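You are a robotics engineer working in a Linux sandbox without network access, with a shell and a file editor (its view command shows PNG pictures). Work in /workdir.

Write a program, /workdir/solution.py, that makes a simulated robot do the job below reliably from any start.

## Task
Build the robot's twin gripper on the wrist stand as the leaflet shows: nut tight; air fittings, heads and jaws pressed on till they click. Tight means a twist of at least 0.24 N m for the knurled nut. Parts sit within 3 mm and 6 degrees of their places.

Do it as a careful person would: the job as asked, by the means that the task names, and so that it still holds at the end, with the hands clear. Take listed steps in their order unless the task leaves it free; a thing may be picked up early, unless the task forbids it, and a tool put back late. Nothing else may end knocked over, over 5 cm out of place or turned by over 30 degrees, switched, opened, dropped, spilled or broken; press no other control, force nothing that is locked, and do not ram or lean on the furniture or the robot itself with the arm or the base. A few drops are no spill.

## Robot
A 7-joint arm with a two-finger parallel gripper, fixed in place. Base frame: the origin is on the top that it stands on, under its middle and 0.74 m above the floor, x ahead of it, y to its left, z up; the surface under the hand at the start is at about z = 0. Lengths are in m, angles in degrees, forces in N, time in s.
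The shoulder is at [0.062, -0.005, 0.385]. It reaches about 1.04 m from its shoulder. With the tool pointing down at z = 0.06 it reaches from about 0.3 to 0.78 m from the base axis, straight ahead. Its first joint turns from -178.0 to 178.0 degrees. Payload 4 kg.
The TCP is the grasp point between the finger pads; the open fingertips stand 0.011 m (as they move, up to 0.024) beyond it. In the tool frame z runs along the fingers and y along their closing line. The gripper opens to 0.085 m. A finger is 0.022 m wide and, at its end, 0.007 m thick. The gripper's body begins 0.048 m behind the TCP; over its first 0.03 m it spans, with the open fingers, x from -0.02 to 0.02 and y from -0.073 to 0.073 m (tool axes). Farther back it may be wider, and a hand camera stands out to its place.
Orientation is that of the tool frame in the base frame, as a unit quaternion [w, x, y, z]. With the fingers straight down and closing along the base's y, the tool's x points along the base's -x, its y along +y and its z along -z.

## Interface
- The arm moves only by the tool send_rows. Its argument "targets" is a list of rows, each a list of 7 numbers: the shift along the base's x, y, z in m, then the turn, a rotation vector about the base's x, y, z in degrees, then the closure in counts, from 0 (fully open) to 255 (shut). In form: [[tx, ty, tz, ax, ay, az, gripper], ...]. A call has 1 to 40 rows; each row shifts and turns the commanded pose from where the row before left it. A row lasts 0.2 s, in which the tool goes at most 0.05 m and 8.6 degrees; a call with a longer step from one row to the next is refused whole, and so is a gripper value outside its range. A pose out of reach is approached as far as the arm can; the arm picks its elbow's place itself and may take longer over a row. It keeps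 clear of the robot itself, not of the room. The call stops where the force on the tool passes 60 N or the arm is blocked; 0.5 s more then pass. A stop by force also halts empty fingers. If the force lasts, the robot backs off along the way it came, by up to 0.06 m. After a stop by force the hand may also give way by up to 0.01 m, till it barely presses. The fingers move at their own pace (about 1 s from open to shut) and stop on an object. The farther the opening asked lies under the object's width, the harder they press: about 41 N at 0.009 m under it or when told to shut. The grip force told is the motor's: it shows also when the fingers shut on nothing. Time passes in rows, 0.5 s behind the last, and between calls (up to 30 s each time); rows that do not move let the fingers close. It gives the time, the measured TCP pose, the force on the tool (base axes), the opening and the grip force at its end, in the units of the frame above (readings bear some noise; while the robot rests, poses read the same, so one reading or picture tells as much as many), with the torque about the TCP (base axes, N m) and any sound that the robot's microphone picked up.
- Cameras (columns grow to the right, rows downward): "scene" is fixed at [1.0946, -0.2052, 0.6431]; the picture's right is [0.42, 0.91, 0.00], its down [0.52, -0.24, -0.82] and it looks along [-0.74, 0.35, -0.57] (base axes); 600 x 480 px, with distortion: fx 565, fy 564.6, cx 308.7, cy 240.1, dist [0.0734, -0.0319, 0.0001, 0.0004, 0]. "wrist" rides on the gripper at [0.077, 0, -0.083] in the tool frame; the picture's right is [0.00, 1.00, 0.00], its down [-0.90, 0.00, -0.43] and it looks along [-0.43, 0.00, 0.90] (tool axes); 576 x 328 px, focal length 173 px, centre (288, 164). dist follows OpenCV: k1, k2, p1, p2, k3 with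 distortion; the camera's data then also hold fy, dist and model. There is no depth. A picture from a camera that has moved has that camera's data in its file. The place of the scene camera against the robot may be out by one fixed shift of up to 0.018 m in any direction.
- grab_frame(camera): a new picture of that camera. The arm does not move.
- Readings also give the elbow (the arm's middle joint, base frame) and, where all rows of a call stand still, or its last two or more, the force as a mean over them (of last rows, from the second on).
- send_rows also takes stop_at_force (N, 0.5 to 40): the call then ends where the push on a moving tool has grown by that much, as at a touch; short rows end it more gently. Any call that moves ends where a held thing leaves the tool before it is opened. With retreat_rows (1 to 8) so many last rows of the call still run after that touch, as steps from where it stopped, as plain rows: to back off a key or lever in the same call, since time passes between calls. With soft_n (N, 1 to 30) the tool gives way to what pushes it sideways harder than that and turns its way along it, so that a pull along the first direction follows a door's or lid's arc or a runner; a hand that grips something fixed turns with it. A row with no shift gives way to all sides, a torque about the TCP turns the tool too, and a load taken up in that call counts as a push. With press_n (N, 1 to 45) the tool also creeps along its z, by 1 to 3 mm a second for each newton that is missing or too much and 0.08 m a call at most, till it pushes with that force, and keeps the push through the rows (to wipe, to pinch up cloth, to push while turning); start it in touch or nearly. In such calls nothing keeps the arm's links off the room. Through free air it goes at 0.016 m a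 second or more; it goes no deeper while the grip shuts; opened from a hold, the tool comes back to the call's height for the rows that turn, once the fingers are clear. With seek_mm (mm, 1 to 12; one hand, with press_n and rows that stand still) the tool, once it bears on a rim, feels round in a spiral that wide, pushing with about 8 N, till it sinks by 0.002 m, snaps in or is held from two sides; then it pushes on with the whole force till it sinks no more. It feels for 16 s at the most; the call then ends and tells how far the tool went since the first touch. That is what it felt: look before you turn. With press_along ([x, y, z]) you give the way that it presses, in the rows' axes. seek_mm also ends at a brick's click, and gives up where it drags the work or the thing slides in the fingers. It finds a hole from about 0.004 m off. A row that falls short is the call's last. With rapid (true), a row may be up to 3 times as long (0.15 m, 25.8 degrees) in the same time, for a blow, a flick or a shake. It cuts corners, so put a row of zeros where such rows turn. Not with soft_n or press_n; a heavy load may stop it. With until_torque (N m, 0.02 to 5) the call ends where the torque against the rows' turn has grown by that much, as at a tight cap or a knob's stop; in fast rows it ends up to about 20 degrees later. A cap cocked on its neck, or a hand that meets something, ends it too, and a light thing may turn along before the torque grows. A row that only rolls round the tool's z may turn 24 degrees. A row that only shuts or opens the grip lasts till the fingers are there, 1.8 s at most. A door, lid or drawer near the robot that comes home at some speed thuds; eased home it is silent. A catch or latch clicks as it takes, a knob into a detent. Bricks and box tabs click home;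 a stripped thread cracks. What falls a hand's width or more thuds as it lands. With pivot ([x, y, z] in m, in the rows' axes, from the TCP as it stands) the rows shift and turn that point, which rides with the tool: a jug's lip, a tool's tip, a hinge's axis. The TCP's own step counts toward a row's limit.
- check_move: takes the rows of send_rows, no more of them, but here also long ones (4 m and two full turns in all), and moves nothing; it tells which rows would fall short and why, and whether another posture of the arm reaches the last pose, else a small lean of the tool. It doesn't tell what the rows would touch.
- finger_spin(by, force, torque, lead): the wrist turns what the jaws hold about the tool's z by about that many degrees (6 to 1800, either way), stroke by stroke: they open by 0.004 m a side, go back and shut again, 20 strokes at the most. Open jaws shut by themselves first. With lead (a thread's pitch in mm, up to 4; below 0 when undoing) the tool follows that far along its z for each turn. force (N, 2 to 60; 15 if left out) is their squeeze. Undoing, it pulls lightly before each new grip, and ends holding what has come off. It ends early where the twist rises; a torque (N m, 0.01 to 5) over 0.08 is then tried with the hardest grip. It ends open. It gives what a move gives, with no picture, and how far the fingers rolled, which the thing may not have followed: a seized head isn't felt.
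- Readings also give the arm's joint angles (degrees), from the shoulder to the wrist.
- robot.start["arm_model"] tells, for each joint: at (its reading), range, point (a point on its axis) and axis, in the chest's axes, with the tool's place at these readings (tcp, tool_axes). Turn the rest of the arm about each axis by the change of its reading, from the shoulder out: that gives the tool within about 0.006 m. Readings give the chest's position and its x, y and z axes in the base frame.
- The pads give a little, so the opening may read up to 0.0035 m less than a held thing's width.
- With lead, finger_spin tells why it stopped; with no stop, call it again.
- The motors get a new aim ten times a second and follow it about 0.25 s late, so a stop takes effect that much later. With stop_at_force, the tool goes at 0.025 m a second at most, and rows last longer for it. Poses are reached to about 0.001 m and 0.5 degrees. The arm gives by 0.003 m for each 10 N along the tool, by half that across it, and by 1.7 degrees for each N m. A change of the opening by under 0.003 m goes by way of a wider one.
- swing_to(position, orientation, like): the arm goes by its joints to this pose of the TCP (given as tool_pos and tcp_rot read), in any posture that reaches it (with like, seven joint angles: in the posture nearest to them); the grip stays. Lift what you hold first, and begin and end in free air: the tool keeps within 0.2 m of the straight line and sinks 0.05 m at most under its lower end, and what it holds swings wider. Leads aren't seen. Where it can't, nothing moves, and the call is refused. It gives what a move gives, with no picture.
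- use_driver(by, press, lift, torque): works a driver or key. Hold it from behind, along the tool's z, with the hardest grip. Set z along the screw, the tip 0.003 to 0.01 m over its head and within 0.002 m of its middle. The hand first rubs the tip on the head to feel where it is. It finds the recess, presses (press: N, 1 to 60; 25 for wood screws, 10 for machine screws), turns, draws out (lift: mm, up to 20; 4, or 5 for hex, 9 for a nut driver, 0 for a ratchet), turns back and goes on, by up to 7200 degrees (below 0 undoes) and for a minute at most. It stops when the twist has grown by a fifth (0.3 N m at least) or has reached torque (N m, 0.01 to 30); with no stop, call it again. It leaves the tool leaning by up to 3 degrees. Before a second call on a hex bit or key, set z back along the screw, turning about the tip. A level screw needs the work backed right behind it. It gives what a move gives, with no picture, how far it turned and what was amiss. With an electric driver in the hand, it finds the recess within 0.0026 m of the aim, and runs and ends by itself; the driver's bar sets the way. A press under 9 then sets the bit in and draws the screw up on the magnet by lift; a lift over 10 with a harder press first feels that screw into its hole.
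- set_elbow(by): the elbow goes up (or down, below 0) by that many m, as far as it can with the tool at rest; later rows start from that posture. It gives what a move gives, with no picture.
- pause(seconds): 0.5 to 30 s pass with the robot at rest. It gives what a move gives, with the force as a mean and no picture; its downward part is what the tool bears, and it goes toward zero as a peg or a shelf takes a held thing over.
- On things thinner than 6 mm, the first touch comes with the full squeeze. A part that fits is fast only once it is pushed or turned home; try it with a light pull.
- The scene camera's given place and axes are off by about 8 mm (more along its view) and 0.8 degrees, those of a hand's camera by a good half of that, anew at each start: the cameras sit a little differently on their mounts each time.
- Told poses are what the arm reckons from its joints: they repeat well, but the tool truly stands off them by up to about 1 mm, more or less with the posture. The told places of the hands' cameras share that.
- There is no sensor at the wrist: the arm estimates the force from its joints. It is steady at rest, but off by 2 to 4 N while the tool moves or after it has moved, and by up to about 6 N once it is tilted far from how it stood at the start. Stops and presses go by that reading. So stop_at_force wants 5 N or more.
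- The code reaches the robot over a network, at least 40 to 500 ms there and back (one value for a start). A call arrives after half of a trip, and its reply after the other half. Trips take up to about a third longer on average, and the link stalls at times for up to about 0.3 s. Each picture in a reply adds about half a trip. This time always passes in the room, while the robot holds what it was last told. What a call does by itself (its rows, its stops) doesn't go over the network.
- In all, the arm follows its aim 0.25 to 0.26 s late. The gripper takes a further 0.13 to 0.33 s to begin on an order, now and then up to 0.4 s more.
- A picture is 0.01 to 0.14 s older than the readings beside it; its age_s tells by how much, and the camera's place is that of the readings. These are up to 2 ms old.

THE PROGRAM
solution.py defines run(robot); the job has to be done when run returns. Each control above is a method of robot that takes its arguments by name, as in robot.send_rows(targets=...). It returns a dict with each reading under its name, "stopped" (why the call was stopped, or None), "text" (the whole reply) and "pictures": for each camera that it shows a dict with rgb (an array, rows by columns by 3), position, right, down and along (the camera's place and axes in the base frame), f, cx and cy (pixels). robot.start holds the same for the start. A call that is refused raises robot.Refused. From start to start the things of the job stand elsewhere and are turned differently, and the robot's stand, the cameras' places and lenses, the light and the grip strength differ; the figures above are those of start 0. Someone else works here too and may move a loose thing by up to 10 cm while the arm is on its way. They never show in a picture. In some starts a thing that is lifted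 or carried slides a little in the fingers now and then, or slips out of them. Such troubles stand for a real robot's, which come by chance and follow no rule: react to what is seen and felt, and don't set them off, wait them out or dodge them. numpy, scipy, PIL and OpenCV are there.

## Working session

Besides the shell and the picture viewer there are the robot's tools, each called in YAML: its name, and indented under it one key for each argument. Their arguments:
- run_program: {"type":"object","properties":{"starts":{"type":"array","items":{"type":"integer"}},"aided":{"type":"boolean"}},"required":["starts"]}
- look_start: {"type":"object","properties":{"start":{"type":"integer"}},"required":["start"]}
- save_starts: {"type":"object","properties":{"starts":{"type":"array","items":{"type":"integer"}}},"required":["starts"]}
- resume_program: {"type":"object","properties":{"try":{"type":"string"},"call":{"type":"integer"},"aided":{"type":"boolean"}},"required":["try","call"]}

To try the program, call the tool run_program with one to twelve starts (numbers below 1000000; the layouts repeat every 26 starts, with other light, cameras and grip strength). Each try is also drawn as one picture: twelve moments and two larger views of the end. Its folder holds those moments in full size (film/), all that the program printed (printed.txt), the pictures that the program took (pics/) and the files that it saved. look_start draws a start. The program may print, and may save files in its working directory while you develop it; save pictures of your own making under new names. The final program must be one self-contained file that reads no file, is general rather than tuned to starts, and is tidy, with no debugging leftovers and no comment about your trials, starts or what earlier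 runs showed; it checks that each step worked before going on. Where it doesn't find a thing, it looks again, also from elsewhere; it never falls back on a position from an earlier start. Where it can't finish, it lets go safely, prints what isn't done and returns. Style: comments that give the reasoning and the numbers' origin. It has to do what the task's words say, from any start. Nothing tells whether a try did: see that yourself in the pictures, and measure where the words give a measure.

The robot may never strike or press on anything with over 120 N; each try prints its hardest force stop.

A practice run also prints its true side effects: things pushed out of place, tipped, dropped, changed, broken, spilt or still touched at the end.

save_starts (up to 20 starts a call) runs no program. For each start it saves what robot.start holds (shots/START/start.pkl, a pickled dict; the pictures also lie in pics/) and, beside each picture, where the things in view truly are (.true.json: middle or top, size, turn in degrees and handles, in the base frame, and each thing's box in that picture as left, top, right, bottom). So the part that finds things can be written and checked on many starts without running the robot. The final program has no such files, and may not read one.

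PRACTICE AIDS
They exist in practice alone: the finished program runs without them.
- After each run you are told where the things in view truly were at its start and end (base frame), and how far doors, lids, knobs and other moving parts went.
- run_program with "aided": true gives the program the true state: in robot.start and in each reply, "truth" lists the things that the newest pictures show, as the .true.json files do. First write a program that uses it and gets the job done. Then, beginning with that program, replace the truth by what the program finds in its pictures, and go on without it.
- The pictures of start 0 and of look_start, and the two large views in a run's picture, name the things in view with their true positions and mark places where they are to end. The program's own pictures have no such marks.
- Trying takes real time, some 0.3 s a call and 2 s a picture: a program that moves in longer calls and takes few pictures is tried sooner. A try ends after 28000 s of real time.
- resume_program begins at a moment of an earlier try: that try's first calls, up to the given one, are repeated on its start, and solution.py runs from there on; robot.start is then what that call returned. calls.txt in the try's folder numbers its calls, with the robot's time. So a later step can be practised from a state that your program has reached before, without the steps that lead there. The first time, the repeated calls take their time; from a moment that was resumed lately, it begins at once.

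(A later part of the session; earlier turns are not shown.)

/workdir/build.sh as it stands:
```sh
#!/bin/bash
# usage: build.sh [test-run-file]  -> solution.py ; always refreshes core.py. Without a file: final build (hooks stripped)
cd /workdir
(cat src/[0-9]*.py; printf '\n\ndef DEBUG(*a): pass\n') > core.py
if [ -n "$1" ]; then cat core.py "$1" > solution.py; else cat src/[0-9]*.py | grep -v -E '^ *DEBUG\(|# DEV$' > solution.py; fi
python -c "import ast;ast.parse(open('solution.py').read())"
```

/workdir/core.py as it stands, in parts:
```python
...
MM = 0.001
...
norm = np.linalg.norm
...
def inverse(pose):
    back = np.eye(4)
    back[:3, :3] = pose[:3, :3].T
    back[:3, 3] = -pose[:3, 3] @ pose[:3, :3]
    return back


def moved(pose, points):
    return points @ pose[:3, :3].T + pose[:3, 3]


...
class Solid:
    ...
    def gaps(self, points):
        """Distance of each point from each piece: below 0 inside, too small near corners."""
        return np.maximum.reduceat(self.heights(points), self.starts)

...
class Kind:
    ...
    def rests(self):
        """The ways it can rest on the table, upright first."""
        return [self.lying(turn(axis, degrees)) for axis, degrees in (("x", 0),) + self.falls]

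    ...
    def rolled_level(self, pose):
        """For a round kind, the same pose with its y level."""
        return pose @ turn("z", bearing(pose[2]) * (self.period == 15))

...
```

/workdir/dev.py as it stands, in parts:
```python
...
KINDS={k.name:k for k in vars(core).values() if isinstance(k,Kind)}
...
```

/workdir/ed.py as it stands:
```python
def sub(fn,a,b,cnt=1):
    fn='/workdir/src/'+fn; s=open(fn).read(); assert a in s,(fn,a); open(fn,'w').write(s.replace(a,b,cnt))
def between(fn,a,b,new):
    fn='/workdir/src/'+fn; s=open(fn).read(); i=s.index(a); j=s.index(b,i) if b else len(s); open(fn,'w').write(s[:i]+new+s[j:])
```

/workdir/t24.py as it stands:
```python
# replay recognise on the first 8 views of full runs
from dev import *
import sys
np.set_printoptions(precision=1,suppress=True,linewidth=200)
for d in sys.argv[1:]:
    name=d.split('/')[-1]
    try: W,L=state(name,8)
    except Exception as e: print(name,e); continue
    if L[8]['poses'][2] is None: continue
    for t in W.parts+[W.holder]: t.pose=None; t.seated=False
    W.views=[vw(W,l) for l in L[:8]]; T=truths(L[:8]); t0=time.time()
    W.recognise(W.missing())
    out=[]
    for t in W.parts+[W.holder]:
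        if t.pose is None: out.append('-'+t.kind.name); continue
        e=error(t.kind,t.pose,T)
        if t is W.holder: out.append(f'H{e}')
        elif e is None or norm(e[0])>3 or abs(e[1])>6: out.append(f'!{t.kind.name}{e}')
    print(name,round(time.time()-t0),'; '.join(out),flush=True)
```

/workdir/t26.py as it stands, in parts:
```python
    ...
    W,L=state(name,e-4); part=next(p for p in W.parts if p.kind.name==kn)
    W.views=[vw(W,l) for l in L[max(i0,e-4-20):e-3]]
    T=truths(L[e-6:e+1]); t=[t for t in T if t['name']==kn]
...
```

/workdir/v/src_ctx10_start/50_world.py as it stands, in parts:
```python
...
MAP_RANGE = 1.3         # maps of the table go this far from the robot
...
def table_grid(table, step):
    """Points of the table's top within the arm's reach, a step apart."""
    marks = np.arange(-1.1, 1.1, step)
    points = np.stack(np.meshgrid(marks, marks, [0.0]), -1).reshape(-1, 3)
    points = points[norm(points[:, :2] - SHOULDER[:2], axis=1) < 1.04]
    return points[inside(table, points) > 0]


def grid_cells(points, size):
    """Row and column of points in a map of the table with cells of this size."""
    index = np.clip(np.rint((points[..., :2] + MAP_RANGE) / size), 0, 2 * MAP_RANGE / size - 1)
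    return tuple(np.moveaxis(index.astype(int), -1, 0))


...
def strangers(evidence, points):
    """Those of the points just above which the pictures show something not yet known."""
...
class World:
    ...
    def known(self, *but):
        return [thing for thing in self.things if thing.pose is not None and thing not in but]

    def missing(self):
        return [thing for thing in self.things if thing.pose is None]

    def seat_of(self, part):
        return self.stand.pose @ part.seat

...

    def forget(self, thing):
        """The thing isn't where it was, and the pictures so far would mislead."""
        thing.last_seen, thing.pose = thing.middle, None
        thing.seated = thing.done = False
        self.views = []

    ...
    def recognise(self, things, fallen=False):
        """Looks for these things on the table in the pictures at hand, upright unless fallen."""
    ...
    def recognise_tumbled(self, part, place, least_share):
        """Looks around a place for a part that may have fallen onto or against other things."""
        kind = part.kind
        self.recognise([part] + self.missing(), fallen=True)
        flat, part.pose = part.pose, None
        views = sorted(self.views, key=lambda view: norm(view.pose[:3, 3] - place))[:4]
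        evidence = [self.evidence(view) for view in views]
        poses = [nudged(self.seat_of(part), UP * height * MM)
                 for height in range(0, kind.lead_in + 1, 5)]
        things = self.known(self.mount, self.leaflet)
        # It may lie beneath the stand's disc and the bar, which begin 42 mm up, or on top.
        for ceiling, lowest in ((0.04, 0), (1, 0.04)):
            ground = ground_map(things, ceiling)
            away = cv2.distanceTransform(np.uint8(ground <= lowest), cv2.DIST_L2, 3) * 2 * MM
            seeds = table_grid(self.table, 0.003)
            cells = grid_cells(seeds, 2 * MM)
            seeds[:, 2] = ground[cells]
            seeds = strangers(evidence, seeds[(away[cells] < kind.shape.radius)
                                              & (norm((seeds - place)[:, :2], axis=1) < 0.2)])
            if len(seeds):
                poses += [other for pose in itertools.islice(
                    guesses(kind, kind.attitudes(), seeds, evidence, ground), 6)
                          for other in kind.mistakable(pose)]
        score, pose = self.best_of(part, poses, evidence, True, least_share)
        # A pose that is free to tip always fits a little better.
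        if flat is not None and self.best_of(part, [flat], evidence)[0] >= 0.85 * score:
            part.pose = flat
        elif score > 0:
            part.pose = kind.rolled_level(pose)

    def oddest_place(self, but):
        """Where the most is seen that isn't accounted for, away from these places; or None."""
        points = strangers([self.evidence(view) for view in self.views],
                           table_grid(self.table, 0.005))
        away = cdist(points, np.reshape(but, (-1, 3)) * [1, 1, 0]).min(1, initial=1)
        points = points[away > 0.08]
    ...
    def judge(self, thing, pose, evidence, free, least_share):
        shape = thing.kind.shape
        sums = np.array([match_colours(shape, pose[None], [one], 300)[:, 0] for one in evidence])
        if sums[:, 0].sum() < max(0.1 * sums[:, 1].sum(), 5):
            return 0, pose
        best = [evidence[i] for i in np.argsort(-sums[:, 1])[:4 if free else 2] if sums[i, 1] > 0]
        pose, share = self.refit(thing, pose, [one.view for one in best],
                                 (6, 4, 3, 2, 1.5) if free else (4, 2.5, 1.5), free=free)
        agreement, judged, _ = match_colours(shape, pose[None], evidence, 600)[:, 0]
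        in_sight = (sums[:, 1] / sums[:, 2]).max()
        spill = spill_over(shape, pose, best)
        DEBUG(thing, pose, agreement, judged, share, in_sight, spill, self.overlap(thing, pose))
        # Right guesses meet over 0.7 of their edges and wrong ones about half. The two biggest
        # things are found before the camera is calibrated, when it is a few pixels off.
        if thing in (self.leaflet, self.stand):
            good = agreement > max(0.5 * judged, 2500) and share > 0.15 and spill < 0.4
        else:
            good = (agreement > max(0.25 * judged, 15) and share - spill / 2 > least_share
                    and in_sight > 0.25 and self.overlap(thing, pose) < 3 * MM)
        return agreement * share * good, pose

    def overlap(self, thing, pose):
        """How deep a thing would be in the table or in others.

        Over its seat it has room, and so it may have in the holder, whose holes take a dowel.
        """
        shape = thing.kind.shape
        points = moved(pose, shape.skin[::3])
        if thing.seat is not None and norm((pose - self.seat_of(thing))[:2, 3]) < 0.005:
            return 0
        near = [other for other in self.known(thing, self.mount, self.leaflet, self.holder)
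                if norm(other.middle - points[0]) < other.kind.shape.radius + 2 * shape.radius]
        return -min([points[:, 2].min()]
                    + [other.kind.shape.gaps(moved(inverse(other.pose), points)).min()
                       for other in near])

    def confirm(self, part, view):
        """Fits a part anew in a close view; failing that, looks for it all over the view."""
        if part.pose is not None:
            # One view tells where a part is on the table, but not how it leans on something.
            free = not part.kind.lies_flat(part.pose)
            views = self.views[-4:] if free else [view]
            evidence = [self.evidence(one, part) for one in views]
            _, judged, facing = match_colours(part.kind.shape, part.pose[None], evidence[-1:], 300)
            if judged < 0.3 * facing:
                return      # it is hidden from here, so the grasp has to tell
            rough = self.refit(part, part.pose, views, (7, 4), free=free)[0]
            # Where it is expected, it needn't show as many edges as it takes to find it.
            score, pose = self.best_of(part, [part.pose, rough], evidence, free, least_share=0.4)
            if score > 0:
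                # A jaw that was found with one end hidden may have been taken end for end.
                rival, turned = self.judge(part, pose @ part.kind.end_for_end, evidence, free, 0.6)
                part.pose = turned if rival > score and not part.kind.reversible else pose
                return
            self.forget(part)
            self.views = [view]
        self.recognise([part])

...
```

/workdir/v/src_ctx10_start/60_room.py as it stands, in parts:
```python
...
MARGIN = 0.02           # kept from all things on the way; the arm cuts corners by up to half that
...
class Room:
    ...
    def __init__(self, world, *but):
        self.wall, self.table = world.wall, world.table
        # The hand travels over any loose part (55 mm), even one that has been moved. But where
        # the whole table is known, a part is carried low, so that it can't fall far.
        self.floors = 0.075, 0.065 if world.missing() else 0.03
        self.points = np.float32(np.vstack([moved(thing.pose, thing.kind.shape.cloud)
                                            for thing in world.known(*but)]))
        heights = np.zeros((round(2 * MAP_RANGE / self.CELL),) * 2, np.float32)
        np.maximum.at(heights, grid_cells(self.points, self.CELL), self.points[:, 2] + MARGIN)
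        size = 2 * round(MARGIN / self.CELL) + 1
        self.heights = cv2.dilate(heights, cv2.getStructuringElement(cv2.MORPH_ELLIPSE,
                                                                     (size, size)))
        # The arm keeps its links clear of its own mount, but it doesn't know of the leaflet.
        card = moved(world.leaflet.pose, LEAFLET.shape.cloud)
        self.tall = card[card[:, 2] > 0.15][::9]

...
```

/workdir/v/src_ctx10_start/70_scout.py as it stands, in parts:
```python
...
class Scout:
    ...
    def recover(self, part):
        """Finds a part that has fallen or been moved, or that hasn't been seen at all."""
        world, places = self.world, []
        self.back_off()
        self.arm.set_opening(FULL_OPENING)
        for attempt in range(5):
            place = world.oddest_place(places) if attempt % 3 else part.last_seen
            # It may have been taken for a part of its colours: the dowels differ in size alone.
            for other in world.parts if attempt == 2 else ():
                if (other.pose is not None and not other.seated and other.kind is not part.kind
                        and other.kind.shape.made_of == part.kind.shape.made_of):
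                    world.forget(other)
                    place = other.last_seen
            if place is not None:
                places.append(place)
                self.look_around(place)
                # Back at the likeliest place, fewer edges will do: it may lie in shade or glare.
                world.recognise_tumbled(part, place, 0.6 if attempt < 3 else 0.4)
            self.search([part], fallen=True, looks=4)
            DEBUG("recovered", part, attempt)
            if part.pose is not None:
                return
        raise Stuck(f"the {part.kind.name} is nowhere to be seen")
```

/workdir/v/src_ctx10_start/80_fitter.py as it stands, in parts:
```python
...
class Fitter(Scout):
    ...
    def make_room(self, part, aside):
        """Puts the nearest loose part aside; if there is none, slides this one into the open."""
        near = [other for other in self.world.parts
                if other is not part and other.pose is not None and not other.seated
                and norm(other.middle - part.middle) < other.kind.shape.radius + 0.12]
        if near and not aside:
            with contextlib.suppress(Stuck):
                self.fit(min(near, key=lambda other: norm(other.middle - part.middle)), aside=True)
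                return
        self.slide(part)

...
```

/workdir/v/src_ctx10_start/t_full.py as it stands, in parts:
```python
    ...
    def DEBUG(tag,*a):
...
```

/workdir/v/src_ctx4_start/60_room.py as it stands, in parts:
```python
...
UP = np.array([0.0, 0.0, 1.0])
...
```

```bash
cd /workdir && cat > e1.py <<'EOF'
from ed import *
sub('50_world.py','''            seeds = strangers(evidence, seeds[(away[cells] < kind.shape.radius)
                                              & (norm((seeds - place)[:, :2], axis=1) < 0.2)])
''','''            # If it isn't seen lying flat, what it leans on may be a lost part too.
            propped = (away[cells] < kind.shape.radius) | (flat is None and lowest == 0)
            seeds = strangers(evidence, seeds[propped & (norm((seeds - place)[:, :2], axis=1) < 0.2)])
''')
sub('50_world.py','''        elif score > 0:
            part.pose = kind.rolled_level(pose)
''','''        elif score > 0:
            part.pose = kind.rolled_level(pose)
        if part.pose is not None:
            for other in self.loose(part):
                if self.overlap(other, other.pose, [part]) > 3 * MM:
                    other.last_seen, other.pose = other.middle, None
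            self.recognise(self.missing(), fallen=True)
''')
sub('50_world.py','''    def missing(self):
''','''    def loose(self, *but):
        return [part for part in self.known(*but) if part in self.parts and not part.seated]

    def missing(self):
''')
sub('50_world.py','''        DEBUG(thing, pose, agreement, judged, share, in_sight, spill, self.overlap(thing, pose))
''','''        DEBUG(thing, pose, agreement, judged, share, in_sight, spill, self.has_room(thing, pose))
''')
sub('50_world.py','''                    and in_sight > 0.25 and self.overlap(thing, pose) < 3 * MM)
''','''                    and in_sight > 0.25 and self.has_room(thing, pose))
''')
between('50_world.py','    def overlap(self, thing, pose):','    def confirm(self','''    def has_room(self, thing, pose):
        """Whether a thing could be at this pose, for all that is known to be near it."""
        if thing.seat is not None and norm((pose - self.seat_of(thing))[:2, 3]) < 0.005:
            return True
        # The holder's holes take a dowel, and a part that fell may have pushed loose ones aside.
        yielding = [self.holder] + (self.loose() if thing.last_seen is not None else [])
        return self.overlap(thing, pose, self.known(thing, self.mount, self.leaflet,
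                                                    *yielding)) < 3 * MM

    @staticmethod
    def overlap(thing, pose, others):
        """How deep a thing at this pose would be in the table or in these others."""
        shape = thing.kind.shape
        points = moved(pose, shape.skin[::3])
        near = [other for other in others
                if norm(other.middle - points[0]) < other.kind.shape.radius + 2 * shape.radius]
        return -min([points[:, 2].min()]
                    + [other.kind.shape.gaps(moved(inverse(other.pose), points)).min()
                       for other in near])

''')
EOF
python e1.py; cat ed.py; grep -n "overlap(" src/*.py; grep -n "not other.seated" src/*.py
sed -i 's/^    W.views=\[vw/    part.last_seen=np.zeros(3); W.views=[vw/' t26.py
export OMP_NUM_THREADS=1; ./build.sh src/t_full.py; (python t26.py 195 > v/o195.txt 2>&1; python t26.py 192 v > v/o192.txt 2>&1 ) & python t26.py 193 v 2>&1 | cut -c1-220 | tail -70; wait; cat v/o195.txt | cut -c1-200 | head -60; cut -c1-200 v/o192.txt
```

```text
def sub(fn,a,b,cnt=1):
    fn='/workdir/src/'+fn; s=open(fn).read(); assert a in s,(fn,a); open(fn,'w').write(s.replace(a,b,cnt))
def between(fn,a,b,new):
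    fn='/workdir/src/'+fn; s=open(fn).read(); i=s.index(a); j=s.index(b,i) if b else len(s); open(fn,'w').write(s[:i]+new+s[j:])
src/50_world.py:264:                if self.overlap(other, other.pose, [part]) > 3 * MM:
src/50_world.py:308:        return self.overlap(thing, pose, self.known(thing, self.mount, self.leaflet,
src/50_world.py:312:    def overlap(thing, pose, others):
src/70_scout.py:240:                if (other.pose is not None and not other.seated and other.kind is not part.kind
src/80_fitter.py:42:                if other is not part and other.pose is not None and not other.seated
    [0.445 0.001 0.033] [-0.598 -0.014  0.802] [2691.541 3316.152    0.69     0.802    0.237    1.   ]
    [0.439 0.001 0.019] [-0.712  0.388 -0.585] [1598.063 3772.694    0.257    0.716    0.271    0.   ]
    [ 0.449 -0.001  0.022] [-0.022  0.478 -0.878] [1722.83  3655.589    0.313    0.79     0.352    0.   ]
    [ 0.446 -0.     0.029] [-0.654 -0.091  0.751] [2696.308 3160.366    0.568    0.836    0.298    0.   ]
    [0.445 0.    0.03 ] [0.645 0.074 0.761] [2745.72  3187.649    0.62     0.737    0.291    0.   ]
  -> None 17 ['blue gripper head', 'black vee jaw'] []
1 place [ 0.464 -0.076  0.014] true [0.444, 0.002, 0.035] missing ['blue gripper head', 'black vee jaw']
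    [0.433 0.002 0.028] [0. 0. 1.] [ 3456.341 12503.081     0.251     1.        0.416     1.   ]
    [0.443 0.003 0.021] [-1.  0.  0.] [ 6072.049 12565.824     0.299     1.        0.382     1.   ]
    [ 0.453 -0.009  0.042] [0. 1. 0.] [ 1872.649 11455.184     0.209     1.        0.387     1.   ]
    [0.456 0.002 0.028] [-0.  0. -1.] [ 3799.039 13417.492     0.265     1.        0.221     1.   ]
    [0.442 0.004 0.03 ] [-0.698 -0.087  0.711] [ 7530.744 10355.412     0.41      1.        0.151     0.   ]
    [ 0.448 -0.001  0.033] [0.804 0.589 0.085] [ 4499.753 10293.102     0.235     1.        0.348     0.   ]
    [0.444 0.003 0.034] [-0.609  0.005  0.793] [ 8156.218 10645.362     0.703     1.        0.143     1.   ]
    [0.467 0.004 0.018] [-0.858 -0.125 -0.499] [ 5205.815 10348.629     0.298     1.        0.384     0.   ]
    [0.452 0.005 0.025] [ 0.517  0.733 -0.441] [ 3875.078 10633.65      0.215     1.        0.391     0.   ]
    [0.446 0.002 0.026] [-0.891  0.176  0.418] [6633.507 9924.896    0.32     1.       0.336    0.   ]
    [0.429 0.029 0.013] [ 0.176 -0.789  0.589] [2585.494 6880.938    0.255    1.       0.341    0.   ]
  -> (array([0.444, 0.003, 0.034]), array([-0.609,  0.005,  0.793])) 16 ['black vee jaw'] [('blue gripper head', ([-0.4, 1.2], 0.2))]
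2 place [0.43  0.015 0.001] true [0.444, 0.002, 0.035] missing ['blue gripper head', 'black vee jaw']
    [0.44  0.003 0.028] [0. 0. 1.] [ 9459.168 24287.443     0.313     1.        0.434     1.   ]
    [0.447 0.003 0.021] [-1.  0.  0.] [14841.365 23991.202     0.25      1.        0.377     1.   ]
    [0.451 0.018 0.042] [0. 1. 0.] [ 3193.692 24636.811     0.235     1.        0.366     1.   ]
    [0.449 0.005 0.028] [-0.  0. -1.] [ 9338.528 26941.322     0.216     1.        0.299     1.   ]
    [0.444 0.003 0.034] [-0.607  0.001  0.794] [11284.071 13682.262     0.721     1.        0.139     1.   ]
    [0.444 0.002 0.031] [-0.878  0.274  0.392] [ 8670.891 13249.708     0.315     1.        0.175     0.   ]
    [0.457 0.004 0.018] [-0.566 -0.157 -0.809] [ 6929.375 12383.639     0.455     1.        0.207     0.   ]
    [0.453 0.001 0.019] [ 0.449 -0.352  0.821] [ 3833.244 11069.204     0.341     1.        0.514     0.   ]
    [0.461 0.005 0.026] [-0.649 -0.283 -0.706] [ 7150.554 13381.334     0.298     1.        0.214     0.   ]
    [0.46  0.006 0.024] [ 0.508 -0.338  0.792] [  172.996 11589.396     0.307     1.        0.398     0.   ]
    [0.452 0.007 0.031] [ 0.573  0.578 -0.581] [ 5783.222 12670.311     0.294     1.        0.355     0.   ]
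    [0.449 0.003 0.017] [ 0.231  0.027 -0.972] [ 6735.068 11900.069     0.361     1.        0.242     0.   ]
    [0.396 0.147 0.147] [-0.506  0.492 -0.708] [-68.355 400.043   0.221   0.037   0.019   1.   ]
    [0.356 0.162 0.119] [ 0.705  0.13  -0.697] [-121.089  390.095    0.204    0.023    0.071    1.   ]
    [0.461 0.213 0.112] [-0.446  0.677 -0.585] [-5.086 53.524  0.273  0.032  0.055  1.   ]
  -> (array([0.444, 0.003, 0.034]), array([-0.607,  0.001,  0.794])) 21 ['black vee jaw'] [('blue gripper head', ([0.1, 0.8], 0.1))]
3 place [0.363 0.197 0.016] true [0.444, 0.002, 0.035] missing ['blue gripper head', 'black vee jaw']
    [ 0.444 -0.001  0.028] [0. 0. 1.] [ 6059.112 15541.095     0.317     1.        0.32      1.   ]
    [ 0.45  -0.002  0.021] [-1.  0.  0.] [ 7362.737 13956.778     0.386     1.        0.37      1.   ]
    [ 0.451 -0.007  0.021] [-1.  0.  0.] [ 7400.158 13310.095     0.361     1.        0.439     1.   ]
    [0.447 0.021 0.042] [0. 1. 0.] [ 3826.305 15855.391     0.258     1.        0.396     1.   ]
    [0.443 0.006 0.028] [-0.  0. -1.] [ 5153.013 17266.51      0.249     1.        0.171     1.   ]
    [0.445 0.002 0.034] [0.583 0.014 0.813] [4742.729 5952.594    0.693    1.       0.184    1.   ]
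    [0.448 0.002 0.032] [-0.541 -0.022 -0.841] [1724.566 6075.485    0.3      1.       0.334    1.   ]
    [ 0.444 -0.001  0.026] [ 0.329  0.567 -0.755] [3216.494 5772.615    0.33     1.       0.321    0.   ]
    [0.446 0.002 0.028] [-0.331  0.557  0.762] [2000.426 5416.727    0.286    1.       0.408    0.   ]
    [0.445 0.002 0.034] [-0.584 -0.015  0.812] [4768.112 5984.007    0.706    1.       0.183    1.   ]
    [0.442 0.001 0.038] [ 0.703  0.034 -0.71 ] [ 328.302 6770.505    0.236    1.       0.359    1.   ]
    [0.452 0.    0.023] [-0.603  0.468 -0.646] [2671.894 5731.856    0.294    1.       0.292    0.   ]
    [0.449 0.003 0.031] [-0.687  0.491 -0.535] [2547.817 5744.549    0.312    1.       0.293    0.   ]
    [0.443 0.02  0.03 ] [-0.403  0.896  0.186] [2458.941 6359.359    0.216    1.       0.324    0.   ]
    [0.483 0.181 0.167] [-0.426  0.634  0.645] [ -16.416 3857.981    0.175    0.158    0.       1.   ]
  -> (array([0.445, 0.002, 0.034]), array([-0.584, -0.015,  0.812])) 27 ['black vee jaw'] [('blue gripper head', ([0.9, 0.2], -0.6))]
4 place [0.35  0.075 0.001] true [0.444, 0.002, 0.035] missing ['blue gripper head', 'black vee jaw']
    [ 0.444 -0.005  0.028] [0. 0. 1.] [ 4440.238 11397.904     0.26      1.        0.388     1.   ]
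    [ 0.453 -0.006  0.021] [-1.  0.  0.] [ 4308.246 10641.374     0.222     1.        0.359     1.   ]
    [0.445 0.021 0.042] [0. 1. 0.] [ 1609.856 13421.843     0.225     1.        0.258     1.   ]
    [0.445 0.006 0.028] [-0.  0. -1.] [ 3783.8   13022.933     0.205     1.        0.138     1.   ]
    [0.445 0.003 0.034] [-0.583 -0.004  0.812] [ 9288.975 11462.874     0.777     1.        0.147     1.   ]
    [0.44  0.006 0.033] [ 0.069  0.868 -0.492] [ 4561.324 12500.368     0.267     1.        0.233     0.   ]
    [0.441 0.005 0.032] [-0.074  0.858  0.509] [ 2419.305 11816.984     0.245     1.        0.279     0.   ]
    [0.445 0.003 0.034] [0.583 0.005 0.813] [ 9372.017 11368.366     0.782     1.        0.147     1.   ]
    [ 0.445 -0.001  0.037] [-0.544  0.067 -0.836] [ 2834.254 12557.543     0.304     1.        0.23      1.   ]
    [ 0.453 -0.001  0.014] [-0.755  0.579 -0.307] [3699.254 9162.646    0.276    1.       0.37     0.   ]
    [0.455 0.003 0.018] [0.712 0.556 0.43 ] [1680.888 9180.456    0.311    1.       0.36     0.   ]
    [0.445 0.003 0.034] [-0.583 -0.004  0.813] [ 9288.306 11460.532     0.781     1.        0.147     1.   ]
    [ 0.44  -0.001  0.037] [ 0.501  0.128 -0.856] [ 2582.382 13184.859     0.286     1.        0.233     1.   ]
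    [0.448 0.003 0.029] [-0.392  0.782 -0.485] [4187.314 8997.75     0.313    1.       0.553    0.   ]
    [0.448 0.001 0.027] [0.418 0.783 0.46 ] [3719.083 9061.357    0.285    1.       0.457    0.   ]
  -> (array([0.445, 0.003, 0.034]), array([0.583, 0.005, 0.813])) 25 ['black vee jaw'] [('blue gripper head', ([0.6, 0.7], -0.0))]
0 place [0.189 0.355 0.015] true [0.154, 0.368, 0.011] missing ['carrier bar']
  -> (array([0.154, 0.367, 0.011]), array([0., 0., 1.])) 56 [] [('carrier bar', ([-0.4, -0.6], 0.3)), ('black vee jaw', ([-0.7, -0.7], 0.0))]
1 place [0.105 0.41  0.   ] true [0.154, 0.368, 0.011] missing ['carrier bar']
  -> (array([0.154, 0.367, 0.011]), array([0., 0., 1.])) 51 [] [('carrier bar', ([-0.2, -0.7], 0.5)), ('black vee jaw', ([-0.8, -0.6], 0.4))]
2 place [0.225 0.275 0.   ] true [0.154, 0.368, 0.011] missing ['carrier bar']
  -> (array([0.154, 0.367, 0.011]), array([0., 0., 1.])) 37 [] [('carrier bar', ([-0.2, -0.7], 0.5)), ('black vee jaw', ([-1.0, -0.4], -0.4))]
3 place [0.188 0.355 0.014] true [0.154, 0.368, 0.011] missing ['carrier bar']
  -> (array([0.154, 0.367, 0.011]), array([0., 0., 1.])) 35 [] [('carrier bar', ([-0.2, -0.5], 0.5)), ('black vee jaw', ([-1.0, -0.5], -0.4))]
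4 place [0.37  0.2   0.017] true [0.154, 0.368, 0.011] missing ['carrier bar']
  -> (array([0.154, 0.367, 0.011]), array([0., 0., 1.])) 31 [] [('carrier bar', ([-0.2, -0.5], 0.5)), ('black vee jaw', ([-0.7, -0.4], 0.1))]

    [0.154 0.367 0.011] [0. 0. 1.] [33477.609 39038.512     0.874     0.913     0.026     0.007]
    [0.156 0.365 0.011] [ 0.  0. -1.] [24698.157 43121.54      0.494     0.954     0.059     0.007]
    [0.218 0.357 0.123] [0.755 0.632 0.177] [-39440.072  45774.563      0.199      0.738      0.276      0.004]
    [0.175 0.336 0.104] [-0.703 -0.328 -0.631] [-28031.606  37160.05       0.155      0.979      0.193     -0.01 ]
    [0.153 0.368 0.01 ] [ 0.001 -0.003  1.   ] [18448.937 21588.611     0.851     0.897     0.005     0.007]
    [0.155 0.369 0.007] [-0.001 -0.616  0.788] [15255.577 19725.497     0.418     0.971     0.203     0.015]
    [0.151 0.366 0.004] [ 0.045 -0.707 -0.706] [ 2974.392 18768.616     0.346     0.949     0.254     0.018]
    [0.167 0.359 0.095] [0.669 0.658 0.345] [-31796.313  36219.929      0.225      0.764      0.186      0.004]
    [0.291 0.23  0.141] [ 0.976  0.049 -0.211] [-16661.379  17099.678      0.213      0.119      0.054      0.009]
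    [0.218 0.357 0.123] [0.755 0.632 0.177] [-39440.072  45774.563      0.199      0.738      0.276      0.004]
    [0.303 0.215 0.166] [-0.454  0.803 -0.387] [-19301.995  20820.996      0.045      0.365      0.039     -0.016]
    [0.272 0.228 0.197] [-0.825 -0.252  0.506] [-6331.886  7201.043     0.087     0.909     0.013    -0.029]
    [0.174 0.336 0.096] [-0.695 -0.377 -0.612] [-58054.908  70345.335      0.154      0.946      0.175     -0.002]
    [0.153 0.368 0.01 ] [ 0.001 -0.002  1.   ] [18452.659 21590.516     0.851     0.916     0.005     0.007]
    [0.155 0.368 0.01 ] [ 0.001 -0.551  0.835] [15966.631 20575.806     0.357     0.956     0.155     0.011]
    [0.153 0.367 0.012] [ 0.023 -0.566 -0.824] [ 1502.843 20903.704     0.335     0.957     0.115     0.006]
  -> None 37 ['carrier bar'] [('black vee jaw', ([-5.8, -6.4], 6.2))]
3 place [0.188 0.355 0.014] true [0.154, 0.368, 0.011] missing ['carrier bar']
    [0.154 0.367 0.011] [0. 0. 1.] [26139.904 31052.095     0.808     0.918     0.002     0.007]
    [0.062 0.471 0.011] [0. 0. 1.] [ 7684.025 12960.801     0.676     0.797     0.09      0.006]
    [0.153 0.367 0.011] [ 0.  0. -1.] [20867.908 34015.637     0.449     0.943     0.032     0.006]
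    [0.058 0.452 0.102] [-0.679  0.658  0.325] [-57456.169  57558.236      0.046      0.486      0.184     -0.003]
    [0.233 0.306 0.127] [-0.881  0.112 -0.459] [-27212.99   27662.438      0.255      0.563      0.1       -0.014]
    [0.086 0.414 0.1  ] [-0.706  0.396 -0.587] [-84472.856 115606.081      0.106      0.623      0.211     -0.004]
    [0.307 0.259 0.122] [ 0.586 -0.067  0.808] [-12983.691  14238.9        0.327      0.909      0.03       0.002]
    [0.307 0.258 0.121] [-0.569 -0.087 -0.817] [ 13.677 661.128   0.348   0.378   0.094  -0.007]
    [0.058 0.452 0.102] [-0.679  0.658  0.325] [-57456.169  57558.236      0.046      0.486      0.184     -0.003]
    [0.233 0.306 0.127] [-0.881  0.112 -0.459] [-27212.99   27662.438      0.255      0.563      0.1       -0.014]
    [0.086 0.414 0.1  ] [-0.706  0.396 -0.587] [-84472.856 115606.081      0.106      0.623      0.211     -0.004]
    [0.154 0.367 0.001] [-0.001  0.016 -1.   ] [20548.84  26791.645     0.833     0.94      0.007     0.009]
  -> None 54 ['carrier bar'] [('black vee jaw', ([-5.8, -6.4], 6.2))]
4 place [0.37  0.2   0.017] true [0.154, 0.368, 0.011] missing ['carrier bar']
    [0.154 0.367 0.011] [0. 0. 1.] [25353.165 30498.43      0.81      0.912     0.002     0.007]
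    [0.252 0.27  0.011] [0. 0. 1.] [ 5071.093 16730.477     0.365     0.835     0.188     0.005]
    [0.151 0.37  0.011] [ 0.  0. -1.] [21312.172 33350.452     0.467     0.968     0.034     0.005]
    [0.257 0.276 0.011] [ 0.  0. -1.] [ -170.416 15496.472     0.248     0.794     0.285     0.011]
    [0.202 0.286 0.108] [-0.941 -0.097 -0.324] [ 988.384 3290.491    0.316    0.305    0.432    0.013]
    [0.195 0.309 0.124] [-0.907 -0.422  0.001] [ 234.171 1517.281    0.308    0.244    0.748   -0.002]
    [0.2   0.307 0.127] [ 0.911 -0.402 -0.093] [ 803.648 1740.704    0.321    0.258    0.447   -0.005]
    [0.19  0.302 0.122] [-0.58   0.778 -0.242] [-5978.598 21322.497     0.138     0.437     0.04     -0.028]
    [0.302 0.25  0.142] [ 0.743  0.237 -0.626] [-22179.485  25848.089      0.283      0.702      0.075      0.009]
    [0.202 0.286 0.108] [-0.941 -0.097 -0.324] [ 988.384 3290.491    0.316    0.305    0.432    0.013]
    [0.195 0.309 0.124] [-0.907 -0.422  0.001] [ 234.171 1517.281    0.308    0.244    0.748   -0.002]
    [0.2   0.307 0.127] [ 0.911 -0.402 -0.093] [ 803.648 1740.704    0.321    0.258    0.447   -0.005]
    [0.19  0.302 0.122] [-0.58   0.778 -0.242] [-5978.598 21322.497     0.138     0.437     0.04     -0.028]
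    [0.192 0.294 0.103] [-0.949  0.12   0.293] [-603.553 8942.677    0.257    0.444    0.064    0.021]
    [0.205 0.28  0.124] [-0.989 -0.093 -0.115] [ 793.185 3522.571    0.288    0.355    0.49     0.003]
  -> None 44 ['carrier bar'] [('black vee jaw', ([-5.8, -6.4], 6.2))]
0 place [0.621 0.205 0.014] true [0.62, 0.205, 0.1] missing ['blue gripper head']
    [0.563 0.169 0.028] [0. 0. 1.] [-323.428 2047.943    0.141    0.304    0.203    0.   ]
    [0.573 0.174 0.021] [-1.  0.  0.] [ 285.33  1736.668    0.165    0.28     0.247    0.   ]
    [0.607 0.183 0.042] [0. 1. 0.] [ 385.308 3232.783    0.195    0.495    0.299    0.   ]
    [0.578 0.177 0.028] [-0.  0. -1.] [ 232.867 1243.12     0.282    0.24     0.304    0.   ]
    [0.619 0.205 0.1  ] [0.024 0.01  1.   ] [5299.977 8556.224    0.403    0.683    0.082    1.   ]
    [0.62  0.205 0.101] [0.007 0.004 1.   ] [5670.89  8677.026    0.347    0.685    0.072    1.   ]
    [0.6   0.19  0.078] [-0.508  0.624  0.594] [ 867.166 4469.618    0.241    0.483    0.328    1.   ]
    [0.607 0.215 0.088] [0.095 0.51  0.855] [1149.843 7370.622    0.195    0.592    0.226    0.   ]
    [0.608 0.204 0.083] [0.549 0.55  0.629] [1427.392 5592.802    0.172    0.544    0.363    0.   ]
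    [0.609 0.205 0.072] [-0.773  0.593 -0.226] [ 417.959 5433.067    0.227    0.436    0.396    0.   ]
    [0.606 0.198 0.075] [0.844 0.515 0.149] [ 794.024 5168.606    0.243    0.536    0.39     0.   ]
    [0.615 0.2   0.056] [-0.443  0.226 -0.868] [ 831.083 4833.042    0.294    0.421    0.311    0.   ]
    [0.62  0.205 0.098] [-0.183  0.016  0.983] [5262.096 8383.147    0.28     0.674    0.141    0.   ]
    [0.62  0.172 0.116] [0.14  0.629 0.765] [1230.353 8667.6      0.18     0.671    0.124    1.   ]
    [0.621 0.207 0.11 ] [-0.145  0.01   0.989] [ 4535.099 10196.172     0.243     0.705     0.027     1.   ]
    [0.62  0.207 0.101] [-0.018 -0.099  0.995] [4924.092 8683.816    0.319    0.676    0.1      1.   ]
    [0.62  0.204 0.105] [-0.331  0.2    0.922] [3879.566 8994.581    0.23     0.673    0.234    0.   ]
    [0.622 0.18  0.115] [-0.132  0.939  0.317] [ 406.676 7693.56     0.2      0.643    0.176    0.   ]
  -> None 11 ['blue gripper head'] []
1 place [ 0.3    0.095 -0.   ] true [0.606, 0.148, 0.072] missing ['blue gripper head']
    [0.6   0.175 0.021] [-1.  0.  0.] [ 213.615 3334.005    0.188    0.427    0.383    0.   ]
    [0.609 0.461 0.021] [-1.  0.  0.] [ 34.195 583.152   0.299   0.878   0.542   1.   ]
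    [0.615 0.498 0.021] [-1.  0.  0.] [ 94.376 348.079   0.161   0.641   0.553   1.   ]
    [0.611 0.144 0.042] [0. 1. 0.] [ 980.756 4907.976    0.159    0.697    0.287    0.   ]
    [0.616 0.512 0.042] [0. 1. 0.] [ 52.696 165.445   0.115   0.298   0.812   1.   ]
    [0.611 0.54  0.042] [0. 1. 0.] [37.36  90.768  0.108  0.184  0.719  1.   ]
    [0.588 0.19  0.028] [-0.  0. -1.] [ 527.51  1932.141    0.162    0.287    0.306    0.   ]
    [0.613 0.547 0.028] [-0.  0. -1.] [40.442 84.795  0.149  0.176  0.673  1.   ]
    [0.612 0.524 0.028] [-0.  0. -1.] [ 28.775 161.918   0.169   0.315   0.665   1.   ]
  -> None 4 ['blue gripper head'] [('orange gripper head', ([-0.8, 0.2], -0.0))]
2 place [0.085 0.1   0.015] true [0.606, 0.148, 0.072] missing ['blue gripper head']
    [0.761 0.211 0.028] [0. 0. 1.] [157.759 236.438   0.625   0.116   0.832   1.   ]
    [0.606 0.185 0.021] [-1.  0.  0.] [ 437.844 1991.422    0.196    0.414    0.415    0.   ]
    [0.595 0.168 0.021] [-1.  0.  0.] [ 573.045 2441.034    0.214    0.419    0.318    0.   ]
    [-0.027  0.104  0.021] [-1.  0.  0.] [ 34.191 176.888   0.195   0.09    0.231   1.   ]
    [0.584 0.178 0.042] [0. 1. 0.] [1436.334 2821.641    0.194    0.459    0.384    0.   ]
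    [0.603 0.173 0.042] [0. 1. 0.] [1371.211 3211.399    0.142    0.543    0.384    0.   ]
    [0.786 0.178 0.042] [0. 1. 0.] [210.354 291.265   0.416   0.154   0.644   1.   ]
    [0.607 0.182 0.028] [-0.  0. -1.] [1273.72  2260.299    0.268    0.387    0.432    0.   ]
    [0.623 0.137 0.028] [-0.  0. -1.] [ 913.823 3025.446    0.218    0.51     0.355    0.   ]
    [-0.055  0.124  0.028] [-0.  0. -1.] [ 92.806 166.77    0.409   0.19    0.134   1.   ]
    [-0.006  0.105  0.036] [ 0.792  0.314 -0.524] [55.982 63.138  0.213  0.171  0.106  1.   ]
    [-0.066  0.127  0.022] [ 0.03  -0.075 -0.997] [119.442 180.974   0.363   0.189   0.124   0.   ]
    [-0.001  0.126  0.059] [-0.035 -0.493 -0.87 ] [ 72.733 110.689   0.401   0.082   0.05    1.   ]
    [-0.02   0.123  0.046] [-0.125  0.857 -0.501] [ 64.385 142.367   0.194   0.097   0.211   1.   ]
    [-0.011  0.115  0.029] [-0.023 -0.266 -0.964] [ 82.464 155.111   0.333   0.211   0.234   0.   ]
    [-0.032  0.107  0.043] [ 0.646  0.284 -0.709] [3.395 3.786 0.355 0.071 0.143 1.   ]
  -> None 5 ['blue gripper head'] [('orange gripper head', ([-0.8, 0.2], -0.0))]
3 place [0.621 0.205 0.015] true [0.608, 0.141, 0.068] missing ['blue gripper head']
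    [0.585 0.148 0.021] [-1.  0.  0.] [1448.627 5682.386    0.125    0.619    0.389    0.   ]
    [0.594 0.18  0.021] [-1.  0.  0.] [ 781.641 4188.229    0.182    0.439    0.444    0.   ]
    [-0.017  0.091  0.021] [-1.  0.  0.] [ 29.756 102.037   0.118   0.095   0.259   1.   ]
    [0.607 0.143 0.042] [0. 1. 0.] [1783.934 7663.049    0.168    0.82     0.399    0.   ]
    [0.59  0.177 0.042] [0. 1. 0.] [1100.579 4273.597    0.143    0.374    0.445    0.   ]
    [-0.029  0.11   0.042] [0. 1. 0.] [ 35.072 114.802   0.213   0.111   0.206   1.   ]
    [0.586 0.168 0.028] [-0.  0. -1.] [1582.188 5232.581    0.181    0.469    0.588    0.   ]
    [-0.056  0.133  0.028] [-0.  0. -1.] [50.56  89.534  0.281  0.115  0.09   1.   ]
    [0.607 0.143 0.073] [0.189 0.704 0.685] [6067.561 8117.171    0.312    0.668    0.141    1.   ]
    [0.607 0.141 0.068] [0.172 0.705 0.688] [6431.761 8258.66     0.436    0.66     0.21     1.   ]
    [0.603 0.149 0.062] [0.652 0.54  0.533] [4027.913 6988.267    0.235    0.687    0.312    0.   ]
    [0.605 0.142 0.068] [0.29  0.608 0.739] [5763.129 7972.827    0.314    0.655    0.163    0.   ]
    [0.602 0.146 0.062] [0.597 0.503 0.625] [4012.387 7042.842    0.248    0.711    0.279    0.   ]
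    [0.606 0.142 0.068] [-0.234 -0.662  0.711] [6317.146 8121.828    0.341    0.695    0.173    1.   ]
    [0.605 0.145 0.074] [0.293 0.74  0.606] [5988.483 8420.203    0.272    0.649    0.189    1.   ]
    [0.607 0.141 0.068] [0.172 0.705 0.688] [6447.039 8228.293    0.424    0.663    0.21     1.   ]
    [0.602 0.144 0.064] [0.553 0.832 0.032] [2595.041 7648.618    0.202    0.69     0.261    1.   ]
    [0.607 0.141 0.068] [0.169 0.71  0.683] [6193.497 8089.621    0.445    0.634    0.211    1.   ]
    [0.611 0.149 0.078] [0.744 0.657 0.117] [2794.851 7757.865    0.185    0.614    0.288    1.   ]
    [0.593 0.148 0.043] [-0.875  0.057 -0.481] [1975.532 6967.816    0.203    0.649    0.381    0.   ]
  -> None 11 ['blue gripper head'] [('orange gripper head', ([-5.8, 9.2], -0.0))]
4 place [0.605 0.12  0.   ] true [0.608, 0.141, 0.068] missing ['blue gripper head']
    [0.593 0.162 0.028] [0. 0. 1.] [  52.058 8852.314    0.155    0.526    0.527    0.   ]
    [0.653 0.078 0.028] [0. 0. 1.] [ 233.644 3056.811    0.651    0.223    0.083    1.   ]
    [0.605 0.143 0.021] [-1.  0.  0.] [1827.554 9952.919    0.185    0.616    0.395    0.   ]
    [0.578 0.201 0.021] [-1.  0.  0.] [ 768.604 2343.241    0.123    0.275    0.467    0.   ]
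    [0.609 0.135 0.042] [0. 1. 0.] [ 4434.827 12348.791     0.167     0.743     0.251     0.   ]
    [0.596 0.184 0.042] [0. 1. 0.] [2421.89  6396.996    0.212    0.488    0.435    0.   ]
    [0.613 0.141 0.028] [-0.  0. -1.] [ 4118.923 12219.707     0.246     0.591     0.406     0.   ]
    [0.607 0.141 0.068] [0.169 0.717 0.676] [ 8244.721 10102.863     0.499     0.585     0.132     1.   ]
    [0.611 0.131 0.061] [-0.297 -0.555  0.777] [ 6101.041 10227.271     0.244     0.642     0.198     1.   ]
    [0.603 0.151 0.07 ] [ 0.947  0.161 -0.278] [1596.643 9915.77     0.208    0.575    0.268    0.   ]
    [0.607 0.141 0.068] [0.166 0.716 0.678] [ 8509.681 10328.562     0.505     0.626     0.13      1.   ]
    [0.61  0.147 0.066] [0.521 0.799 0.301] [ 4659.975 10268.923     0.238     0.681     0.376     0.   ]
    [0.596 0.157 0.056] [-0.313  0.484  0.817] [2259.443 9451.554    0.207    0.637    0.299    0.   ]
    [0.607 0.141 0.068] [0.167 0.72  0.674] [ 8352.041 10108.908     0.516     0.655     0.13      1.   ]
    [0.606 0.145 0.056] [ 0.435  0.395 -0.809] [ 2220.185 10956.72      0.269     0.572     0.164     0.   ]
    [0.605 0.141 0.059] [-0.428  0.415  0.803] [ 1333.22  11141.538     0.211     0.671     0.349     0.   ]
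    [0.607 0.14  0.069] [0.365 0.804 0.47 ] [ 6440.995 10511.425     0.26      0.8       0.152     1.   ]
    [0.607 0.141 0.068] [-0.171 -0.721  0.672] [ 8684.756 10101.56      0.488     0.642     0.131     1.   ]
    [0.521 0.212 0.173] [0.442 0.881 0.165] [-368.229 1066.216    0.289    0.002    0.076    1.   ]
    [0.607 0.143 0.046] [0.252 0.879 0.405] [4312.566 9333.233    0.178    0.65     0.344    0.   ]
  -> (array([0.607, 0.141, 0.068]), array([0.167, 0.72 , 0.674])) 13 [] [('blue gripper head', ([-0.8, 0.0], 0.6)), ('orange gripper head', ([-0.3, 0.2], 0.1))]
```

```bash
cd /workdir && cat > e1.py <<'EOF'
from ed import *
sub('50_world.py','''            seeds = strangers(evidence, seeds[propped & (norm((seeds - place)[:, :2], axis=1) < 0.2)])
''','''            near = norm((seeds - place)[:, :2], axis=1) < 0.2
            seeds = strangers(evidence, seeds[propped & near])
''')
sub('50_world.py','''        if part.pose is not None:
            for other in self.loose(part):
''','''        if part.pose is not None:
            # What was where it is now has been pushed aside.
            for other in self.loose(part):
''')
sub('70_scout.py','''            for other in world.parts if attempt == 2 else ():
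                if (other.pose is not None and not other.seated and other.kind is not part.kind
                        and other.kind.shape.made_of == part.kind.shape.made_of):
''','''            for other in world.loose() if attempt == 2 else ():
                if (other.kind is not part.kind
                        and other.kind.shape.made_of == part.kind.shape.made_of):
''')
sub('80_fitter.py','''        near = [other for other in self.world.parts
                if other is not part and other.pose is not None and not other.seated
                and norm(other.middle - part.middle) < other.kind.shape.radius + 0.12]
''','''        near = [other for other in self.world.loose(part)
                if norm(other.middle - part.middle) < other.kind.shape.radius + 0.12]
''')
sub('60_room.py','''        heights = np.zeros((round(2 * MAP_RANGE / self.CELL),) * 2, np.float32)
        np.maximum.at(heights, grid_cells(self.points, self.CELL), self.points[:, 2] + MARGIN)
''','''        heights = np.zeros((round(2 * MAP_RANGE / self.CELL),) * 2, np.float32)
        tops = np.vstack([self.points, *world.piles(*but)])
        np.maximum.at(heights, grid_cells(tops, self.CELL), tops[:, 2] + MARGIN)
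''')
sub('50_world.py','''    def forget(self, thing):
''','''    def piles(self, *but):
        """Points as high as a part that has fallen may stand on what was near it."""
        for part in self.missing():
            # On the table no part has its middle higher than 34 mm.
            if part.last_seen is not None and part.last_seen[2] > 0.034:
                for thing in self.known(self.mount, self.leaflet, *but):
                    if norm(thing.middle - part.last_seen) < thing.kind.shape.radius + 0.15:
                        yield (moved(thing.pose, thing.kind.shape.cloud)
                               + UP * min(2 * part.kind.shape.radius, 0.06))

    def forget(self, thing):
''')
EOF
python e1.py; grep -n "seated" src/65_holds.py src/67_slides.py; cat > t27.py <<'EOF'
from dev import *
for k in KINDS.values(): print(k.name, round(k.shape.radius,3), [round(moved(r,k.shape.middle)[2],3) for r in k.rests()])
EOF
./build.sh src/t_full.py; python t27.py
```

```text
src/65_holds.py:206:    """The tool pose in which the fingertips bear on a seated part's top; None if there is none."""
src/65_holds.py:228:        if (part.pose is not None and not part.seated and part.base is not STAND
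leaflet 0.266 [np.float64(0.132)]
wrist stand 0.092 [np.float64(0.048)]
dowel holder 0.099 [np.float64(0.008)]
robot's mount 0.479 [np.float64(0.45)]
thick dowel 0.017 [np.float64(0.016), np.float64(0.008)]
thin dowel 0.017 [np.float64(0.016), np.float64(0.006)]
carrier bar 0.128 [np.float64(0.011), np.float64(0.011)]
thick washer 0.015 [np.float64(0.005), np.float64(0.015)]
knurled nut 0.021 [np.float64(0.011), np.float64(0.018), np.float64(0.011)]
air fitting 0.02 [np.float64(0.019), np.float64(0.008), np.float64(0.019)]
blue gripper head 0.053 [np.float64(0.028), np.float64(0.021), np.float64(0.042), np.float64(0.028)]
orange gripper head 0.053 [np.float64(0.028), np.float64(0.021), np.float64(0.042), np.float64(0.028)]
black vee jaw 0.028 [np.float64(0.022), np.float64(0.009), np.float64(0.014), np.float64(0.022)]
white vee jaw 0.028 [np.float64(0.022), np.float64(0.009), np.float64(0.014), np.float64(0.022)]
```

```bash
cd /workdir && cat > e1.py <<'EOF'
from ed import *
between('50_world.py','    def piles(self','    def forget(self','''    def piles(self, *but):
        """Points as high as a part that fell may now reach, on the table or on what is near."""
        for part in self.missing():
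            # A part is carried at least 30 mm up. A head on its end is 84 mm tall.
            if part.last_seen is not None and part.last_seen[2] > 0.03:
                points = np.vstack([table_grid(self.table, 0.02)]
                                   + [moved(thing.pose, thing.kind.shape.cloud)
                                      for thing in self.known(self.mount, self.leaflet, *but)])
                yield (points[norm((points - part.last_seen)[:, :2], axis=1) < 0.15]
                       + UP * min(2 * part.kind.shape.radius, 0.084))

''')
EOF
python e1.py; sed -n 220,240p src/65_holds.py; ./build.sh src/t_full.py; echo '{"cap":4000,"drop":0.35,"notight":1,"failcal":0}' > cfg.json; cat summ.py; python t24.py runs/021_start13* 2>&1 | tail -12
```

```text
            best = min(best, (cost, tool), key=first_item)
    return best[1]


def hemmed_in(world, spin):
    """The loose parts near the stand that would be awkward to take once the assembly grows."""
    future, result = world.imagined(), []
    for part, double in zip(world.parts, future.parts):
        if (part.pose is not None and not part.seated and part.base is not STAND
                and norm(part.middle - world.stand.middle) < 0.32
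                and plan_grasp(future, double, spin, limit=8).hold is None):
            result.append(part)
        double.pose = world.seat_of(part)
    return result


def place_for(world, part, hold, pitch, spin):
    """Where to put a held part down, such that it can be taken further from there."""
    room, future = Room(world, part), world.imagined()
    double = future.parts[world.parts.index(part)]
    goals, options = table_goals(room, world, part.kind, hold.frame, pitch), []
import sys,re,glob,numpy as np,collections
G=collections.defaultdict(list); S=collections.defaultdict(list); Hh=collections.defaultdict(list); HH=collections.defaultdict(list)
def nums(s): return [float(x) for x in re.findall(r'-?\d+\.?\d*(?:e-?\d+)?',s)]
for d in sorted(sum([glob.glob(f'runs/{a}*') for a in sys.argv[1:]],[])):
    try: lines=open(d+'/log.txt').read().split('\n')
    except: continue
    name='';ev=[];pushes=0
    for l in lines:
        b=l[l.find(']')+2:]; t=l[1:l.find(']')]
        if m:=re.match(r'confirm v\d+ ([a-z ]+?) \[',b): name=m[1]
        sh=name.replace('gripper ','').replace('vee ','')
        if m:=re.match(r'grasped v(\d+) \[(.*?)\] ([\d.]+) err (.*)',b):
            e=nums(m[4])[:3] or [0,0,0]; G[name].append((float(m[3]),np.hypot(*e[:2]),abs(nums(m[2])[1])))
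            if np.hypot(*e[:2])>2 or float(m[3])<.45: ev.append(f'grasped v{m[1]} {sh} sh{m[3]} e{e}')
        if m:=re.match(r'held v(\d+) \[(.*?)\] ([\d.]+) (SLID)? ?\[(.*?)\] ([\d.]+) err (.*)',b):
            e=nums(m[7])[:3] or [0,0,0]; HH[name].append((float(m[3]),np.hypot(*e[:2]),abs(e[2])))
            if m[4] or np.hypot(*e[:2])>2 or abs(e[2])>2.5: ev.append(f'held v{m[1]} {sh} {m[4] or ""} {nums(m[5])} {m[3]}/{m[6]} e{e}')
        if m:=re.match(r'seat v(\d+) \[(.*?)\] ([\d.]+)',b):
            S[name].append(float(m[3])); pushes=0
            if float(m[3])<.55 or np.hypot(*nums(m[2])[:2])>2: ev.append(f'seat v{m[1]} {sh} {nums(m[2])} {m[3]}')
        if m:=re.match(r'height v(\d+) \[(.*?)\] ([\d.]+)',b): Hh[name].append(float(m[3]))
        if b.startswith('push'):
            pushes+=1
            if pushes==5 and 'nut' not in name or pushes==7: ev.append(f'[{t}] hard {sh}')
        if b.startswith('pressed'): ev.append(f'[{t}] pressed {sh} {nums(b)[2]}')
        if 'pop' in b and '*' in b: ev.append(f'[{t}] POP {sh}')
        if '*' in b and 'stopped' in b and 'as much as was asked' not in b and 'left the tool' not in b: ev.append(f'[{t}] {b[:150]}')
        if b.startswith(('PRINT T','FAIL','UNTIL','PRINT G')) and 'slipped' not in b: ev.append(f'[{t}] '+b.replace('PRINT Trying again: the ','')[:60])
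        if 'left the tool' in b or b.startswith('FORCED'): ev.append(f'[{t}] DROP {sh}')
        if m:=re.match(r'recovered v(\d+) ([a-z ]+?) (\d) (.*) cpu',b):
            n=nums(m[4].replace('np.float64','')); ev.append(f'rec v{m[1]} #{m[3]} '+(f'{np.round(n[:3]).astype(int).tolist()} up{n[5]} {"" if "True" in m[4] else "TILT"} e{n[6:9]}' if n else 'None'))
    print(d[5:],'|','; '.join(ev))
for k in G: print(f'{k:20} grasp share min {min(x[0] for x in G[k]):.2f} med {np.median([x[0] for x in G[k]]):.2f} err {np.median([x[1] for x in G[k]]):.1f} | held min {min(x[0] for x in HH[k]):.2f} err {np.median([x[1] for x in HH[k]]):.1f} | seat {min(S[k] or [0]):.2f} | height min {min(Hh[k] or [0]):.2f} med {np.median(Hh[k] or [0]):.2f}')
021_start13* list index out of range
```

```bash
cd /workdir && ls runs | tr '\n' ' ' | cut -c1-2500; export OMP_NUM_THREADS=1; python t24.py $(ls -d runs/021_*) 2>&1 | tail -12
```

```text
002_start1 004_start3 005_start13 006_start13 007_start13 008_start39 008_start65 009_start13 010_start0 011_start0 011_start1 012_start0 013_start104 013_start105 013_start106 013_start107 013_start108 013_start109 013_start110 013_start111 013_start112 013_start113 013_start114 013_start116 014_start130 014_start131 015_start132 015_start133 015_start134 015_start135 015_start136 015_start137 015_start138 015_start139 015_start140 015_start141 015_start142 015_start143 016_start144 016_start145 016_start146 016_start147 017_start144 018_start144 019_start137 020_start148 020_start149 020_start150 020_start151 020_start152 020_start153 020_start154 020_start155 021_start156 021_start157 021_start158 021_start159 021_start160 021_start161 021_start162 021_start163 021_start164 021_start165 021_start166 021_start167 022_start158 023_start158 024_start168 024_start169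 024_start170 024_start171 024_start172 024_start173 024_start174 024_start175 024_start176 024_start177 024_start178 024_start179 025_start176 026_start176 027_start180 027_start181 027_start182 027_start183 027_start184 027_start185 027_start186 027_start200 028_start183 029_start183 030_start187 030_start188 030_start189 030_start190 030_start191 030_start192 030_start193 030_start194 030_start195 030_start196 
021_start156 26 -thick dowel; -thin dowel; -thick washer; -orange gripper head; H([0.2, 0.3], -180.0)
021_start157 19 -thin dowel; H([-1.4, -0.8], 179.6)
021_start158 20 -thin dowel; H([-0.8, -0.4], -180.0)
021_start159 19 H([-0.6, 0.0], -179.9)
021_start160 19 -thin dowel; -black vee jaw; H([1.3, -0.4], -180.0)
021_start161 18 -thin dowel; -thick washer; H([-0.4, 0.8], -179.9)
021_start162 27 H([0.0, -0.3], 180.0)
021_start163 21 H([-0.7, 0.7], -179.9)
021_start164 19 H([-0.1, -0.4], 179.9)
021_start165 17 -blue gripper head; H([-0.4, -0.0], 180.0)
021_start166 16 H([-0.2, 0.4], 180.0)
021_start167 17 -thin dowel; H([-1.1, 0.0], 179.9)
```

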